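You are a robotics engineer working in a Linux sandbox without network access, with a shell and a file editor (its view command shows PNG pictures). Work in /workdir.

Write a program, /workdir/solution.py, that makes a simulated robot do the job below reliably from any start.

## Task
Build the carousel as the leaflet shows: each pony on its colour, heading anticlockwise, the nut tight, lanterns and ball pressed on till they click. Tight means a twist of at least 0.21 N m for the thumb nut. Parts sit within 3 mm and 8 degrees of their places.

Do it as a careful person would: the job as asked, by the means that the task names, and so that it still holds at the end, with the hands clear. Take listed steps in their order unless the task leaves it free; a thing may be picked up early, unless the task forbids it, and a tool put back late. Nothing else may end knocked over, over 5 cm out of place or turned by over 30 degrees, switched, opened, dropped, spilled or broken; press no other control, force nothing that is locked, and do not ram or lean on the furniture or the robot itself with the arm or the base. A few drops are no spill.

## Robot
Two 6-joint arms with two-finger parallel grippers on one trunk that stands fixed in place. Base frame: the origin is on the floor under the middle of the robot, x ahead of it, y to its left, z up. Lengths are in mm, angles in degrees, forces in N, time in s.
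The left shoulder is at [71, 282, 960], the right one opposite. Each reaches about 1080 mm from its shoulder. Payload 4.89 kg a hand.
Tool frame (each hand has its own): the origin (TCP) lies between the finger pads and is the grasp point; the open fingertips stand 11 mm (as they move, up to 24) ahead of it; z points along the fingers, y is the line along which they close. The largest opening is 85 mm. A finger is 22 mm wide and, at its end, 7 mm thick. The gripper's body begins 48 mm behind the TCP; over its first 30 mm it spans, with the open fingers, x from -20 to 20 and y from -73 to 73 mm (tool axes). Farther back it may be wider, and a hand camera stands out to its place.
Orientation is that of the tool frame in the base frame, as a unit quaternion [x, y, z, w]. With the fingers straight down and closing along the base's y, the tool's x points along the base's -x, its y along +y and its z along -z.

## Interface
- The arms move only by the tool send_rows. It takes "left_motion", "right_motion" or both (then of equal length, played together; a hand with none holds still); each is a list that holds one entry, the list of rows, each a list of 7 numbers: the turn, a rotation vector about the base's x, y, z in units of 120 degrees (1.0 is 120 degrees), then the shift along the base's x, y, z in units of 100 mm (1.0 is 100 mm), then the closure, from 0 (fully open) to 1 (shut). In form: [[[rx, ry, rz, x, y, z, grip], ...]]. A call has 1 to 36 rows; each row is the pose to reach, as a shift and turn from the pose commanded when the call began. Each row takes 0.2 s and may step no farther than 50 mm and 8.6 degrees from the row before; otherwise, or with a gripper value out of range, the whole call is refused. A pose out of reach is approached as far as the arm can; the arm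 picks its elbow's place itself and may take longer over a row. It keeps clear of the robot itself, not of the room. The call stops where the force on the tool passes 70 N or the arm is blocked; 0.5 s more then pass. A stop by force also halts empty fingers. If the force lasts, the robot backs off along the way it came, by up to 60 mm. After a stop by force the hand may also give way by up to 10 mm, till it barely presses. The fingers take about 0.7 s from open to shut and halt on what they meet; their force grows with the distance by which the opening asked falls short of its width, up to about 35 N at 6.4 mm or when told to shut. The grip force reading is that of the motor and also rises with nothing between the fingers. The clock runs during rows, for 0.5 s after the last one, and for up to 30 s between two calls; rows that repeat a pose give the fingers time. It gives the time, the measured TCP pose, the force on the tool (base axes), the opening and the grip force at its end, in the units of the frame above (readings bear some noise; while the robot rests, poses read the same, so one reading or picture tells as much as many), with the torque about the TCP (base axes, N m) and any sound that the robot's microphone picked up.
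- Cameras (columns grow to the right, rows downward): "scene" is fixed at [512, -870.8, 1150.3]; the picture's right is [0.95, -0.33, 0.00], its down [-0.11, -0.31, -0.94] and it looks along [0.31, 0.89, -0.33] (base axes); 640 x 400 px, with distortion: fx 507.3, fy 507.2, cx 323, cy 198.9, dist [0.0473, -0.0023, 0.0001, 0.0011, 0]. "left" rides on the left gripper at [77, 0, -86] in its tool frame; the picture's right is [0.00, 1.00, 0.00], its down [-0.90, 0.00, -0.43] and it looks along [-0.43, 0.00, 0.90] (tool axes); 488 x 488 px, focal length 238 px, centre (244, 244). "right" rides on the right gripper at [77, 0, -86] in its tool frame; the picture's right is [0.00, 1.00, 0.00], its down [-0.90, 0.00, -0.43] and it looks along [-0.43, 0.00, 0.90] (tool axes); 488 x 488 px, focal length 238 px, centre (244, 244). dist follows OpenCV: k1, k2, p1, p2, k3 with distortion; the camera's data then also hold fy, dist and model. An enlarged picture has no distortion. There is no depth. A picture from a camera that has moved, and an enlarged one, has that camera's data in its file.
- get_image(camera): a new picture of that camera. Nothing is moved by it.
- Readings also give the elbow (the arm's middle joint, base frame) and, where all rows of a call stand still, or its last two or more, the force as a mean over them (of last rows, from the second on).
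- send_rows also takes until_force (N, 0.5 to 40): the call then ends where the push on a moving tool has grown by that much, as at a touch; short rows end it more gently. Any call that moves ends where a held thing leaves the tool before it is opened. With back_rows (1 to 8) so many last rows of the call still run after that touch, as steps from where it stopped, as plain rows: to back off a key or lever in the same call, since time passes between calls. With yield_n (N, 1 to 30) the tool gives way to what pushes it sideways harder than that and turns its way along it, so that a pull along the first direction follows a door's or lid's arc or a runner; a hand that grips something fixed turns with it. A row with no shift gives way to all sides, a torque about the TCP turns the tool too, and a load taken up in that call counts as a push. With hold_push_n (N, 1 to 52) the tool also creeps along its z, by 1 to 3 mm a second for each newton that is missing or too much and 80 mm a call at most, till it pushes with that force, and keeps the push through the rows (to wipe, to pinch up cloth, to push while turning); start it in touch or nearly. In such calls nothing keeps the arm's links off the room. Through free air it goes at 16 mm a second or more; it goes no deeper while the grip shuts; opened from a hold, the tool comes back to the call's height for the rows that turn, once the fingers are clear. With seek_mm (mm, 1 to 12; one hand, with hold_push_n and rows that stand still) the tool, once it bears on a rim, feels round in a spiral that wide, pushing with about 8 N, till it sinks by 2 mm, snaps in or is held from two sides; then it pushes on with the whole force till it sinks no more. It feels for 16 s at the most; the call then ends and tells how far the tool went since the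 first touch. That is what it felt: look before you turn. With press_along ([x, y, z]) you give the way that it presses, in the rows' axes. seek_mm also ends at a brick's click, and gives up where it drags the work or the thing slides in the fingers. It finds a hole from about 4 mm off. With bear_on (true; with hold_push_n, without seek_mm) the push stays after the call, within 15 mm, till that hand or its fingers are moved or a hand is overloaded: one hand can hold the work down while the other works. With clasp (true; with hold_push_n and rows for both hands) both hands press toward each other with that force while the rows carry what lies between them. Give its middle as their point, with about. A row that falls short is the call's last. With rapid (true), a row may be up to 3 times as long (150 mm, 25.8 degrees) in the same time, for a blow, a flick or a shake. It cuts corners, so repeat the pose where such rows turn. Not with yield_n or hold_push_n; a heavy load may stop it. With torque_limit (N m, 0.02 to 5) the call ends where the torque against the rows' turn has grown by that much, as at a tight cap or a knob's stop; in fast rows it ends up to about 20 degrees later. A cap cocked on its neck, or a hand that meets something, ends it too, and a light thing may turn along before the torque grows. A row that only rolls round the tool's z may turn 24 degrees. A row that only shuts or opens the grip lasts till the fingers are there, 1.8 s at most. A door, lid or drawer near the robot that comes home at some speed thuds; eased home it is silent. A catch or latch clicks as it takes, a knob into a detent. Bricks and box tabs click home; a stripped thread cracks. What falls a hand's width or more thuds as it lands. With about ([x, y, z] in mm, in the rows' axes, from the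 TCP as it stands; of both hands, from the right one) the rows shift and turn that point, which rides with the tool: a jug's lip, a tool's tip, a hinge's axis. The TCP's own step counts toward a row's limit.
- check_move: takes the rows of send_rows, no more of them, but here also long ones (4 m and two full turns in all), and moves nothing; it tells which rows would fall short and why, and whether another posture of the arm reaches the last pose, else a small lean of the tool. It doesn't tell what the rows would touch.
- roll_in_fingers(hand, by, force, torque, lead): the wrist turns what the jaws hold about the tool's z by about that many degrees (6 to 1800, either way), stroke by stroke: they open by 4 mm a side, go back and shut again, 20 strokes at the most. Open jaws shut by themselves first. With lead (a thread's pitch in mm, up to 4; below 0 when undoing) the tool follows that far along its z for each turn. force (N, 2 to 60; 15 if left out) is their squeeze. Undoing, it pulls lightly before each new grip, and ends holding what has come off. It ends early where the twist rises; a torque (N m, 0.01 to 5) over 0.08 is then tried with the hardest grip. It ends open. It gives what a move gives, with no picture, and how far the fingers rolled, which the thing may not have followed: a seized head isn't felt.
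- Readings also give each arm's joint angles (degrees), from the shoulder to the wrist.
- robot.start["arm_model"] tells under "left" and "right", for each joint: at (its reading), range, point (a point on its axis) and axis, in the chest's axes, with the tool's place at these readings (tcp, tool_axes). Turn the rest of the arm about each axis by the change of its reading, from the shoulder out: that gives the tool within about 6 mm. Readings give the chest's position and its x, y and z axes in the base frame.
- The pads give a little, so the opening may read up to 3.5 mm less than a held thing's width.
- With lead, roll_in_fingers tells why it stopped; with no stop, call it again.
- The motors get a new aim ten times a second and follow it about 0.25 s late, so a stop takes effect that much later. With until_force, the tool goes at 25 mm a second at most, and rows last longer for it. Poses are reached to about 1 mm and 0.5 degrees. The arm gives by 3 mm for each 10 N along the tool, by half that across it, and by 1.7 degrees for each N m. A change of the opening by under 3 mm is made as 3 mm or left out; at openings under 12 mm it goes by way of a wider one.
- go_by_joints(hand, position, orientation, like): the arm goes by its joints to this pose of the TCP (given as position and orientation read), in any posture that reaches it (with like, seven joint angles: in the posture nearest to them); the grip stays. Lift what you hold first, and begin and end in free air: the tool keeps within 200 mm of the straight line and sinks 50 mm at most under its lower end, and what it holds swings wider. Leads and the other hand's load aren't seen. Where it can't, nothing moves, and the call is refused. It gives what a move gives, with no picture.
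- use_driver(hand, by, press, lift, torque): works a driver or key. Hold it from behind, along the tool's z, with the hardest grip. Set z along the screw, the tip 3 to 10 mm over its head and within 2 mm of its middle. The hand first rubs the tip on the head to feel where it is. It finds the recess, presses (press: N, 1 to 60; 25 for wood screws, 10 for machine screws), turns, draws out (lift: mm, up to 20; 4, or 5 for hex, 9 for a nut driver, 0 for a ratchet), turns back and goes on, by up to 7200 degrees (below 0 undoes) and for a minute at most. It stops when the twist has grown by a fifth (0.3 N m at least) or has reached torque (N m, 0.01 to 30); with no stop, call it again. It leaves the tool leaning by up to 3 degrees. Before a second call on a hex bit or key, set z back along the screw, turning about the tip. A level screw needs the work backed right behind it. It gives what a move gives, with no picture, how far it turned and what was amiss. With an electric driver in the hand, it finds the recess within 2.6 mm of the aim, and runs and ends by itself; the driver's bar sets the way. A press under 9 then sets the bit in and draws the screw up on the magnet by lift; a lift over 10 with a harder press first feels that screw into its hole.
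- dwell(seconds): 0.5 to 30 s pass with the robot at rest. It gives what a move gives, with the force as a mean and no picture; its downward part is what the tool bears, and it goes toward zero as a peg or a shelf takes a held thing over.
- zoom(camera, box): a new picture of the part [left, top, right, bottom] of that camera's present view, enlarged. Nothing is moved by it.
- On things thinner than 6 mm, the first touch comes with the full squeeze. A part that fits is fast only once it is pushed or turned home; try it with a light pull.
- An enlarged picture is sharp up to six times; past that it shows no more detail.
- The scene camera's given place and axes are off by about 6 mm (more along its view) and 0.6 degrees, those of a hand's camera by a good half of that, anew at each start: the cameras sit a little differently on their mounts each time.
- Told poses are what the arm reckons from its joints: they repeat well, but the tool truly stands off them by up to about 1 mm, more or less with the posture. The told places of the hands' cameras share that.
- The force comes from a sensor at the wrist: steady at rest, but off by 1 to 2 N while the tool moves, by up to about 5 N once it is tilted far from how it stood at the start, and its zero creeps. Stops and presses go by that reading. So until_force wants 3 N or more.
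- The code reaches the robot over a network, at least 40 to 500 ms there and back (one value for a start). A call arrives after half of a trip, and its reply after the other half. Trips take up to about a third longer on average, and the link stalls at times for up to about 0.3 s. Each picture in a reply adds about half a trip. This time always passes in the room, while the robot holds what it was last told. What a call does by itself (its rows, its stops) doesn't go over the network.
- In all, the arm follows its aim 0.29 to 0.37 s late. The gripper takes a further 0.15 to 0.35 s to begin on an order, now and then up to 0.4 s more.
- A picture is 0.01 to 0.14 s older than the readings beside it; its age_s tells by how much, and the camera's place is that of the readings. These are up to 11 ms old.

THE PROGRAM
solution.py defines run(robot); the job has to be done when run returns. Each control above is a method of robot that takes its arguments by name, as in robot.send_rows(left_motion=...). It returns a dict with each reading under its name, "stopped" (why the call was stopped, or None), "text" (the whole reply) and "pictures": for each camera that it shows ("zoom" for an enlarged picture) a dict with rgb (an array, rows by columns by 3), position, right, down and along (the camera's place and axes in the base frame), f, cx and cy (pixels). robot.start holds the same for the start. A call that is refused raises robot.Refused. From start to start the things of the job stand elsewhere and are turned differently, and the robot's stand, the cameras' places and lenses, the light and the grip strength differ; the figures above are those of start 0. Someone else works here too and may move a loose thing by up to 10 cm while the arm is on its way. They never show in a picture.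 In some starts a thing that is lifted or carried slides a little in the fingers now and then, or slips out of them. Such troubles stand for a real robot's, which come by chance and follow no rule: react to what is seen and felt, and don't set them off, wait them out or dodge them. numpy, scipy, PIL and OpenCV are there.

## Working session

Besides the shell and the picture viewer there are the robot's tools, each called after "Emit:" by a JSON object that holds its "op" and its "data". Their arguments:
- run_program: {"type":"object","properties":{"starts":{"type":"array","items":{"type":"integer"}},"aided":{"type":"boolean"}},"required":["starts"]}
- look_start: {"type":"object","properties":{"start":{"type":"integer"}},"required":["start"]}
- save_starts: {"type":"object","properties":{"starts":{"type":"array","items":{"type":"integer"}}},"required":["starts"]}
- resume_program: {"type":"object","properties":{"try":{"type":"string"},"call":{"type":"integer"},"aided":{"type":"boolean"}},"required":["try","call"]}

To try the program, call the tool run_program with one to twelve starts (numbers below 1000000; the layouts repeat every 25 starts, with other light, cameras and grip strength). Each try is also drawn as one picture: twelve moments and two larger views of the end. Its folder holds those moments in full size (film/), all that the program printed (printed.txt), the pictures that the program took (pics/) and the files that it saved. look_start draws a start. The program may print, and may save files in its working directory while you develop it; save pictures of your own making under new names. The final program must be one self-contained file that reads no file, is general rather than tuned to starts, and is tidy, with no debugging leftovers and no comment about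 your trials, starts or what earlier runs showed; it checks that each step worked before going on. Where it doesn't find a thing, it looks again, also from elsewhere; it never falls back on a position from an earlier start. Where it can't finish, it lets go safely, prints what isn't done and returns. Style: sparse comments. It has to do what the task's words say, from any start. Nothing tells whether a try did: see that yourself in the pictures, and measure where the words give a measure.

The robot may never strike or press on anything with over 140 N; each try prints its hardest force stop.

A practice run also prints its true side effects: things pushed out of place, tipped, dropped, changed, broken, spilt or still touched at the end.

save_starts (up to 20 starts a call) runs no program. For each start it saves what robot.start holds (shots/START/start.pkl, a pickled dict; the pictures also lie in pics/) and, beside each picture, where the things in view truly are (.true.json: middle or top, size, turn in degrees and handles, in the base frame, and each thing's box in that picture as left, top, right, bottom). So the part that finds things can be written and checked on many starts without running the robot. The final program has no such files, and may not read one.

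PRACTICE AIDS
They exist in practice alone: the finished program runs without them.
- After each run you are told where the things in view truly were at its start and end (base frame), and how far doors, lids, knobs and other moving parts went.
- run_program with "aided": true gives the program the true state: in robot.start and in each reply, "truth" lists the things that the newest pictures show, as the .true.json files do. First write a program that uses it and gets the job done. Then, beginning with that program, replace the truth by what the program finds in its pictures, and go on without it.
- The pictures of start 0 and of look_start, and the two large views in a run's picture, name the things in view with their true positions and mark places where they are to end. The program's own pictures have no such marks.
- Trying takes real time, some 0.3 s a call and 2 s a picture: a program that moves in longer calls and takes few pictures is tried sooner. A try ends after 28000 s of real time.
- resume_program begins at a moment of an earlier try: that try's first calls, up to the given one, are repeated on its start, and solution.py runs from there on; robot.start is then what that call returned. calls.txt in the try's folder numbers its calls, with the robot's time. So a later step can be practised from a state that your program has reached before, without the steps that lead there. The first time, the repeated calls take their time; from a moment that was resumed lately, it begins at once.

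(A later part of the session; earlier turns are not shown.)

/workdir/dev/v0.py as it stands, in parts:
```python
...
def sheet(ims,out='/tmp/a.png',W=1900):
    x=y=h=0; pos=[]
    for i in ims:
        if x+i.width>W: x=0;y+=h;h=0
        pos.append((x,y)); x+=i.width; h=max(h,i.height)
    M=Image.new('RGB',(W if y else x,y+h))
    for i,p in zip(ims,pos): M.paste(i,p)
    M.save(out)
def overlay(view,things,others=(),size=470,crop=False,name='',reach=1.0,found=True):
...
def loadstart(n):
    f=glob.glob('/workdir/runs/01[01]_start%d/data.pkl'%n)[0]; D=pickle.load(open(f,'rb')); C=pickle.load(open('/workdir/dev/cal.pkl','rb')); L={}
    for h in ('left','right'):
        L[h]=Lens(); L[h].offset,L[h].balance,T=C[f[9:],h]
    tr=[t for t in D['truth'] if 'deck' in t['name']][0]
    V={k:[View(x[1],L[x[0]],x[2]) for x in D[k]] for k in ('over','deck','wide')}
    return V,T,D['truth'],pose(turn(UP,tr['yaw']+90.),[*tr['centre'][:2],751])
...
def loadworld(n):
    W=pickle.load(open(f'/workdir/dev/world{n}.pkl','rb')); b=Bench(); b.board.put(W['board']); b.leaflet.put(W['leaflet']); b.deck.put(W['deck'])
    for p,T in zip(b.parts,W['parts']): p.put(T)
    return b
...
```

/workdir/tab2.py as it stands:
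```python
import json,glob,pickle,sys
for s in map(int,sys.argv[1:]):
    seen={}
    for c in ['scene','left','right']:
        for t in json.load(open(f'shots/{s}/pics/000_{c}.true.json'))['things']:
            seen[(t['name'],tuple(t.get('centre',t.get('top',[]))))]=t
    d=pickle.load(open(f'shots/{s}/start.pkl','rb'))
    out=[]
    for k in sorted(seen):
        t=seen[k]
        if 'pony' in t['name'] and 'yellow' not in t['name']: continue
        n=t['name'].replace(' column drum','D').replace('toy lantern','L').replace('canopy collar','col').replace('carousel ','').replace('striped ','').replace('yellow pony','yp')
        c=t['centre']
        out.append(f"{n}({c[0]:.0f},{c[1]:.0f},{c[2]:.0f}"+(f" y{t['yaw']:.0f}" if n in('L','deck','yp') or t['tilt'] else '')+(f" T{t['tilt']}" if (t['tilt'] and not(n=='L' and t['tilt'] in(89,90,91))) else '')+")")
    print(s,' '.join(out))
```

View /workdir/runs/012_start1/pics/000_scene.png

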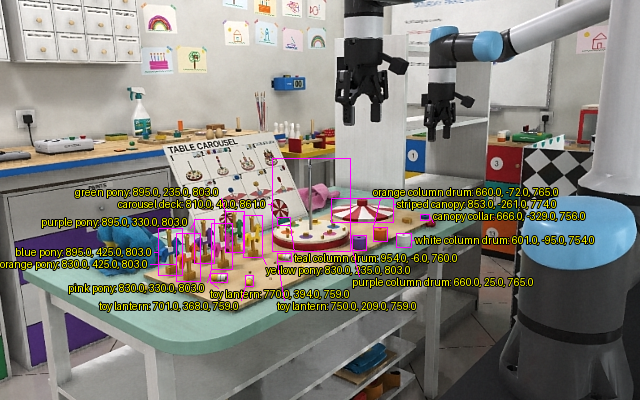

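```bash
cd /workdir; cat runs/010_start100/solution.py | sed -n '/^def run/,$p'; python tab2.py $(seq 0 24); cat runs/009_start1/printed.txt | cut -c1-260 | tail -50
```

```text
def run(robot):
    L=Arm(robot,'left'); Rr=Arm(robot,'right'); L.verbose=Rr.verbose=False
    D={'truth':robot.start['truth']}
    def keep(n,A,c):
        if c is not None: D.setdefault(n,[]).append((A.h,c,A.w))
    def wide(A):
        im=np.zeros((976,976,3),np.uint8)
        for x in (0,1):
            for y in (0,1):
                c=robot.zoom(camera=A.h,box=[244*x,244*y,244*x+244,244*y+244])['pictures']['zoom']
                im[488*y:488*y+488,488*x:488*x+488]=c['rgb']
                if x==0 and y==0: c0=dict(c)
        c0['rgb']=im
        return c0
    t=[t for t in robot.start['truth'] if 'deck' in t['name']][0]
    deck=np.array([*t['centre'][:2],777.]); yaw=t['yaw']+90
    for A,s in ((L,1),(Rr,-1)):
        A.move([560,s*200,1080],lean(20,0),hold=2)
        keep('over',A,robot.get_image(camera=A.h)['pictures'][A.h])
    for A,s in ((L,1),(Rr,-1)):
        B=Rr if s>0 else L
        B.move([480,-s*420,1050],DOWN)
        az=np.degrees(np.arctan2(deck[1]-420*s,deck[0]-60))
        for tilt,tw,roll,dist in [(15,az,az,390),(22,az,az+75,400),(22,az,az-75,400),(35,az-s*35,az-s*35,380)]:
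            R=lean(tilt,tw,roll); p=deck-R@(MOUNT[:3,3]+unit([-.35,0,.94])*dist)
            if ik(pose(R,p),A.h)[1]>812: print('far'); continue
            A.move(p,R,hold=2); keep('deck',A,A.zoom(deck,230))
        for u,v,roll in [(-150,130,0),(-170,420,0),(-20,330,0)]:
            c=deck+rz(yaw)@[u,s*v,320]
            for tilt in range(0,40,4):
                az=np.degrees(np.arctan2(c[1]-420*s,c[0]-60))
                R=lean(tilt,az,yaw); p=c-R@MOUNT[:3,3]
                if ik(pose(R,p),A.h)[1]<808: break
            else: print('far',u,v); continue
            A.move(p,R,hold=2); keep('wide',A,wide(A))
    pickle.dump(D,open('data.pkl','wb'))
0 col(746,-275,756) deck(860,-10,861 y-90) orangeD(740,-152,765) purpleD(804,-171,765) canopy(942,-350,774) tealD(980,-151,765) L(764,446,748 y-141) L(796,144,759 y-169) L(914,266,759 y177) whiteD(666,50,754) yp(880,185,803 y-90)
1 col(666,-329,756) deck(810,40,861 y-90) orangeD(660,-72,765) purpleD(660,25,765) canopy(853,-261,774) tealD(954,-6,760 y-180 T24) L(701,368,759 y41) L(750,209,759 y-74) L(770,394,759 y-59) whiteD(601,-95,754) yp(830,235,803 y-90)
2 col(683,-207,756) deck(814,41,861 y-89) orangeD(661,95,765) purpleD(884,-117,765) canopy(865,-345,774) tealD(831,-121,765) L(679,272,759 y27) L(767,486,748 y-21) L(778,213,759 y14) whiteD(668,-88,765) yp(830,236,803 y-89)
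3 col(701,-310,756) deck(810,-60,861 y-90) orangeD(607,-163,754) purpleD(673,-54,765) canopy(867,-455,774) tealD(786,-219,765) L(750,406,748 y-65) L(797,135,759 y66) L(932,164,759 y-173) whiteD(720,-227,765) yp(830,135,803 y-90)
4 col(684,-260,752 y90 T45) deck(860,-10,861 y-90) orangeD(706,-135,765) purpleD(894,-159,765) canopy(849,-400,774) tealD(656,39,757 y92 T90) L(757,221,759 y22) L(818,148,759 y-5) L(823,342,759 y55) whiteD(662,-70,754) yp(880,185,803 y-90)
5 col(703,-375,756) deck(810,-60,861 y-90) orangeD(679,83,765) purpleD(655,-172,765) canopy(874,-431,774) tealD(609,26,754) L(757,106,759 y-44) L(761,390,748 y68) L(902,380,753 y55 T125) whiteD(652,-116,765) yp(830,135,803 y-90)
6 col(701,-301,756) deck(810,-60,861 y-90) orangeD(626,30,760 y166 T24) purpleD(952,-203,761 y-74 T27) canopy(883,-454,774) tealD(628,-188,761 y61 T29) L(679,396,748 y85) L(776,139,759 y-66) L(786,285,759 y173) whiteD(624,-90,760 y52 T22) yp(830,135,803 y-90)
7 col(684,-109,756) deck(818,137,861 y-90) orangeD(714,-27,765) purpleD(904,-25,765) canopy(843,-249,774) tealD(612,10,757 y-89 T90) L(608,360,748 y23) L(779,297,759 y-38) L(941,384,759 y133) whiteD(652,237,765) yp(837,332,803 y-90)
8 col(660,-219,756) deck(810,40,861 y-90) orangeD(752,-122,765) purpleD(624,-117,760 y0 T22) canopy(872,-321,774) tealD(606,14,754) L(642,256,759 y117) L(700,432,759 y19) L(758,200,759 y-94) whiteD(629,-44,761 y92 T30) yp(830,235,803 y-90)
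9 col(862,-363,752 y-43 T40) deck(766,-25,861 y-44) orangeD(742,-259,760 y-30 T23) purpleD(943,-76,765) canopy(1048,-287,774) tealD(809,-223,765) L(427,216,759 y45) L(491,62,759 y40) L(581,70,768 y-44) whiteD(667,-151,765) yp(640,124,803 y-44)
10 col(623,-293,745) deck(810,40,861 y-90) orangeD(809,-108,765) purpleD(898,-103,765) canopy(861,-326,774) tealD(643,-17,765) L(788,240,759 y146) L(814,486,748 y-33) L(961,368,748 y-3) whiteD(600,-78,754) yp(830,235,803 y-90)
11 col(663,-266,756) deck(810,-10,861 y-90) orangeD(952,-181,760 y85 T27) purpleD(813,-159,765) canopy(879,-406,774) tealD(952,-112,760 y177 T26) L(704,308,759 y34) L(708,384,759 y65) L(825,132,759 y-57) whiteD(624,54,760 y-40 T21) yp(830,185,803 y-90)
12 col(675,-205,756) deck(810,40,861 y-90) orangeD(666,64,765) purpleD(625,-1,760 y63 T23) canopy(843,-340,774) tealD(879,-123,765) L(595,337,748 y-149) L(774,504,748 y-117) L(780,205,759 y-115) whiteD(650,-112,765) yp(830,235,803 y-90)
13 col(644,-336,756) deck(810,-60,861 y-90) orangeD(617,-201,754) purpleD(896,-222,765) canopy(857,-407,774) tealD(824,-222,765) L(761,101,759 y-65) L(790,153,759 y16) L(862,310,759 y-88) whiteD(619,-118,754) yp(830,135,803 y-90)
14 col(621,-397,745) deck(810,-60,861 y-90) orangeD(781,-206,765) purpleD(909,-205,765) canopy(844,-444,774) tealD(606,-17,754) L(654,292,759 y-82) L(780,252,759 y161) L(796,118,759 y-24) whiteD(647,-153,765) yp(830,135,803 y-90)
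15 col(664,-275,756) deck(810,-10,861 y-90) orangeD(822,-160,765) purpleD(919,-158,765) canopy(846,-394,774) tealD(605,-160,754) L(605,181,748 y15) L(729,337,759 y6) L(741,148,759 y30) whiteD(649,-45,765) yp(830,185,803 y-90)
16 col(728,-398,756) deck(810,-60,861 y-90) orangeD(630,-208,761 y74 T31) purpleD(954,-90,760 y175 T24) canopy(899,-444,774) tealD(780,-226,765) L(733,116,759 y-5) L(777,407,748 y35) L(861,179,759 y88) whiteD(626,-123,760 y-48 T24) yp(830,135,803 y-90)
17 col(634,-259,752 y62 T43) deck(810,-10,861 y-90) orangeD(628,30,760 y21 T28) purpleD(931,-159,765) canopy(825,-347,774) tealD(667,-30,765) L(680,389,759 y19) L(798,172,759 y-23) L(936,453,748 y19) whiteD(654,-95,765) yp(830,185,803 y-90)
18 col(701,-350,756) deck(815,-56,861 y-90) orangeD(630,-42,760 y-176 T24) purpleD(706,-212,765) canopy(889,-405,774) tealD(610,-151,757 y81 T90) L(604,304,748 y1) L(681,245,759 y-24) L(742,92,759 y71) whiteD(646,-102,765) yp(835,139,803 y-90)
19 col(744,-261,756) deck(875,-14,861 y-89) orangeD(733,-22,765) purpleD(794,-155,765) canopy(883,-357,774) tealD(892,-176,765) L(779,285,759 y-129) L(819,164,759 y-142) L(848,415,759 y116) whiteD(655,-4,754) yp(892,181,803 y-89)
20 col(675,-205,756) deck(810,40,861 y-90) orangeD(824,-109,765) purpleD(739,-101,765) canopy(896,-288,774) tealD(626,76,760 y-131 T24) L(663,454,759 y-79) L(791,201,759 y31) L(933,490,748 y-137) whiteD(651,-68,765) yp(830,235,803 y-90)
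21 col(675,-305,756) deck(810,-60,861 y-90) orangeD(752,-222,765) purpleD(927,-212,765) canopy(830,-380,774) tealD(647,-72,765) L(726,95,759 y41) L(729,327,759 y2) L(872,398,748 y-135) whiteD(650,-205,765) yp(830,135,803 y-90)
22 col(725,-255,756) deck(860,-10,861 y-90) orangeD(674,90,760 y-82 T22) purpleD(673,-37,759 y50 T21) canopy(880,-330,774) tealD(906,-153,765) L(813,179,759 y-82) L(976,246,759 y5) L(987,449,748 y-127) whiteD(803,-174,765) yp(880,185,803 y-90)
23 col(738,-200,756) deck(860,40,861 y-90) orangeD(706,-66,765) purpleD(1004,-11,760 y82 T24) canopy(913,-324,774) tealD(692,8,765) L(785,484,748 y16) L(863,184,759 y86) L(978,485,748 y1) whiteD(666,110,754) yp(880,235,803 y-90)
24 col(634,-357,752 y-79 T42) deck(810,-10,861 y-90) orangeD(953,-138,760 y94 T25) purpleD(625,-91,760 y94 T24) canopy(823,-389,774) tealD(622,-160,754) L(669,449,748 y45) L(721,323,759 y26) L(782,133,759 y-9) whiteD(652,92,765) yp(830,185,803 y-90)
l to [688.6 382.3 776.9] t 9.1 at [688.4 382.1 776.5] f [-1.1  0.7  1. ] tq [-0.02 -0.09  0.07] w 30.1 gf 0.1 | 
l to [688.4 382.1 776.5] t 10.6 at [688.4 382.2 777. ] f [-1.2  0.6  1.5] tq [-0.06 -0.2   0.12] w 15.7 gf 44.0 | 
l to [688.4 382.1 816.5] t 11.7 at [688.9 382.9 816.9] f [-1.2  0.5 -0.2] tq [-0.06 -0.13  0.08] w 15.7 gf 44.2 | 
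l to [650. 200. 900.] t 14.7 at [649.5 200.2 900.7] f [-0.1  0.   0.1] tq [-0.01 -0.01 -0.01] w 15.7 gf 43.8 | 
l to [714.8  94.9 861.9] t 17.9 at [714.3  94.8 861.9] f [-1.6  0.5 -0.1] tq [-0.06 -0.17  0.06] w 15.7 gf 43.7 | 
l to [714.8  94.9 825.9] t 19.0 at [714.8  95.  826.5] f [-1.1  0.3 -0.4] tq [-0.04 -0.14  0.06] w 15.7 gf 43.9 | 
r to [ 600. -100.  900.] t 21.9 at [600.1 -99.8 900. ] f [-0.3  1.1  1.4] tq [-0.21  0.03 -0.1 ] w 85.1 gf 0.1 | 
l to [714.8  94.9 811.9] t 24.3 at [714.5  94.8 824. ] f [-1.1  0.5 -0.1] tq [-0.05 -0.13  0.05] w 15.7 gf 43.5 | stopped in row 3 (left hand): the force on the tool changed by as much as w
   off (0, 0) rel [-0.3 -0.1  2.1]
l to [714.8  95.9 811.9] t 27.5 at [714.6  96.4 824. ] f [-0.9  0.3  0.1] tq [-0.06 -0.18  0.05] w 15.7 gf 44.3 | stopped in row 4 (left hand): the force on the tool changed by as much as w
   off (0, 1) rel [-0.2  1.5  2.1]
l to [714.8  93.9 811.9] t 30.6 at [715.   93.9 823.9] f [-1.1  0.4  0. ] tq [-0.05 -0.15  0.06] w 15.7 gf 43.8 | stopped in row 3 (left hand): the force on the tool changed by as much as w
   off (0, -1) rel [ 0.2 -1.   2. ]
l to [715.8  94.9 811.9] t 33.9 at [716.3  95.2 823.7] f [-0.4  0.4  0.2] tq [-0.1  -0.19  0.02] w 15.7 gf 43.0 | stopped in row 4 (left hand): the force on the tool changed by as much as w
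   off (1, 0) rel [1.5 0.3 1.8]
l to [713.8  94.9 811.9] t 37.0 at [713.6  94.4 823.8] f [-0.4  0.4  0.6] tq [-0.08 -0.14  0.02] w 15.7 gf 43.7 | stopped in row 3 (left hand): the force on the tool changed by as much as w
   off (-1, 0) rel [-1.2 -0.5  1.9]
l to [714.8  96.9 811.9] t 40.2 at [715.3  96.9 823.9] f [-1.   0.4  0.5] tq [-0.06 -0.14  0.04] w 15.7 gf 43.9 | stopped in row 4 (left hand): the force on the tool changed by as much as w
   off (0, 2) rel [0.5 2.  2. ]
l to [714.8  92.9 811.9] t 43.3 at [714.7  93.  824. ] f [-1.1  0.8  0.3] tq [-0.08 -0.13  0.03] w 15.7 gf 44.3 | stopped in row 3 (left hand): the force on the tool changed by as much as w
   off (0, -2) rel [-0.1 -1.9  2.1]
l to [716.8  94.9 811.9] t 46.5 at [717.1  94.8 823.8] f [-1.7  0.5  0.5] tq [-0.07 -0.21  0.08] w 15.7 gf 43.0 | stopped in row 4 (left hand): the force on the tool changed by as much as w
   off (2, 0) rel [ 2.3 -0.1  1.9]
l to [712.8  94.9 811.9] t 49.7 at [712.2  95.3 823.9] f [-0.8  0.3  0.3] tq [-0.02 -0.14  0.06] w 15.7 gf 43.9 | stopped in row 4 (left hand): the force on the tool changed by as much as w
   off (-2, 0) rel [-2.6  0.4  2. ]
l to [714.8  94.9 824.9] t 51.6 at [714.7  94.4 824.8] f [-1.1  0.7  0.2] tq [-0.06 -0.09  0.03] w 15.7 gf 44.0 | 
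l to [714.8  94.9 821.9] t 52.9 at [714.7  94.3 823.6] f [-2.   0.9  4.1] tq [-0.12 -0.22  0.03] w 15.7 gf 44.4 | 
l to [714.8  94.9 819.9] t 54.2 at [714.6  94.4 823.5] f [-2.3  1.3  8. ] tq [-0.15 -0.27  0.01] w 15.7 gf 44.1 | 
l to [714.8  94.9 817.9] t 55.4 at [714.4  94.4 823.4] f [-2.7  1.3 12. ] tq [-0.15 -0.31  0.02] w 15.7 gf 43.6 | 
l to [714.8  94.9 815.9] t 56.7 at [714.2  93.8 822.9] f [-5.7 -1.4 24.5] tq [-0.35 -0.41 -0.08] w 15.7 gf 43.4 | 
l to [714.8  94.9 813.9] t 58.0 at [714.1  93.  817.6] f [-6.6 -6.8 32. ] tq [-0.43 -0.46 -0.12] w 15.7 gf 43.8 | 
l to [714.8  94.9 811.9] t 59.2 at [714.2  93.2 816.3] f [-6.1 -6.1 33.3] tq [-0.45 -0.52 -0.14] w 15.1 gf 43.9 | 
l to [714.8  94.9 809.9] t 60.5 at [714.3  93.5 815.6] f [-6.7 -5.9 35.9] tq [-0.46 -0.57 -0.13] w 15.1 gf 43.8 | 
l to [714.8  94.9 807.9] t 61.8 at [714.1  95.5 805.4] f [-9.1 -4.  30.1] tq [-0.29 -0.55 -0.05] w 15.7 gf 43.7 | 
l to [714.8  94.9 805.9] t 63.1 at [714.2  95.6 805.3] f [-9.4 -4.  34.4] tq [-0.34 -0.63 -0.07] w 15.7 gf 43.6 | 
l to [714.8  94.9 803.9] t 64.3 at [714.3  95.7 805.1] f [-12.1  -2.3  38.5] tq [-0.31 -0.7  -0.02] w 15.7 gf 43.9 | 
l to [714.8  94.9 812.9] t 65.7 at [714.6  95.7 805.3] f [-6.9 -5.  22.1] tq [-0.26 -0.44 -0.04] w 15.7 gf 43.5 | 
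l to [714.8  94.9 814.9] t 67.0 at [715.3  96.1 806. ] f [-4.3 -0.7  5.2] tq [-0.17 -0.12 -0.04] w 15.7 gf 43.5 | 
l to [714.8  94.9 812.9] t 68.2 at [716.   95.2 811. ] f [-1.7  0.8 -0.3] tq [-0.12 -0.21  0.03] w 15.7 gf 43.5 | 
l to [714.8  94.9 812.9] t 69.5 at [716.   95.3 811. ] f [-1.6  0.5 -0.6] tq [-0.08 -0.22  0.07] w 30.4 gf 0.0 | 
l to [678.1 116.2 855.3] t 71.0 at [678.8 116.9 852.7] f [-1.   0.8 -0.1] tq [-0.09 -0.1   0.01] w 30.4 gf 0.0 | 
l to [ 550.  350. 1000.] t 73.3 at [551.2 350.7 998.3] f [-0.4 -0.2  0. ] tq [ 0.04 -0.07  0.  ] w 30.4 gf 0.0 | 
r to [ 650. -252.  900.] t 76.2 at [ 650.  -251.9  900.4] f [-0.3  0.5 -0.5] tq [-0.07 -0.05  0.02] w 50.4 gf 0.1 | 
r to [ 680. -252.  778.] t 82.0 at [ 679.9 -252.   778. ] f [-0.3 -0.1 -0.1] tq [ 0.01 -0.05  0.03] w 50.4 gf 0.1 | 
r to [ 679.9 -252.   778. ] t 83.5 at [ 679.8 -252.   777.9] f [-0.2  0.   0. ] tq [ 0.04 -0.04  0.02] w 30.1 gf 44.5 | 
r to [ 680. -252.  830.] t 84.9 at [ 679.6 -252.   830.7] f [-0.1  0.1 -1.1] tq [-0.01 -0.01 -0.01] w 30.1 gf 44.1 | 
r to [ 600. -150. 1000.] t 86.8 at [ 600.  -149.6 1000.3] f [-0.1 -0.1 -1.3] tq [ 0.02 -0.03  0.01] w 30.1 gf 43.4 | 
l to [600.  80. 990.] t 90.5 at [601.7  80.7 988.3] f [-1.7  0.6 -1.4] tq [-0.17 -0.07  0.28] w 30.4 gf 0.1 | 
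l to [ 550.  350. 1000.] t 94.1 at [551.4 350.7 998.4] f [0.1 0.4 0.3] tq [-0.06 -0.01  0.01] w 30.4 gf 0.0 | 
r to [ 810.   40. 1005.] t 96.7 at [ 806.1   36.6 1004.5] f [-0.1  0.  -0.6] tq [ 0.   -0.03  0.  ] w 30.1 gf 44.3 |  right hand out of reach, approached as far as the arm can: row 8 (row 8: joint 3 at its end (1 is at the shoulder); short by 5.0 mm and 0.0 de
```

```bash
cd /workdir; export OMP_NUM_THREADS=1; cat > /tmp/t.py <<'E'
exec(open('/workdir/dev/v0.py').read())
V,T,tr,B0=loadstart(100); b=loadworld(100)
ims=[overlay(v,[p for p in b.parts if p.local is not None]+[b.deck],size=630) for v in V['wide']]
sheet(ims,'/tmp/a.png')
E
rm -f /tmp/a.png; python /tmp/t.py; ls runs/002_start1/pics | head -20
```

```text
000_left.json
000_left.png
000_right.json
000_right.png
000_scene.json
000_scene.png
```

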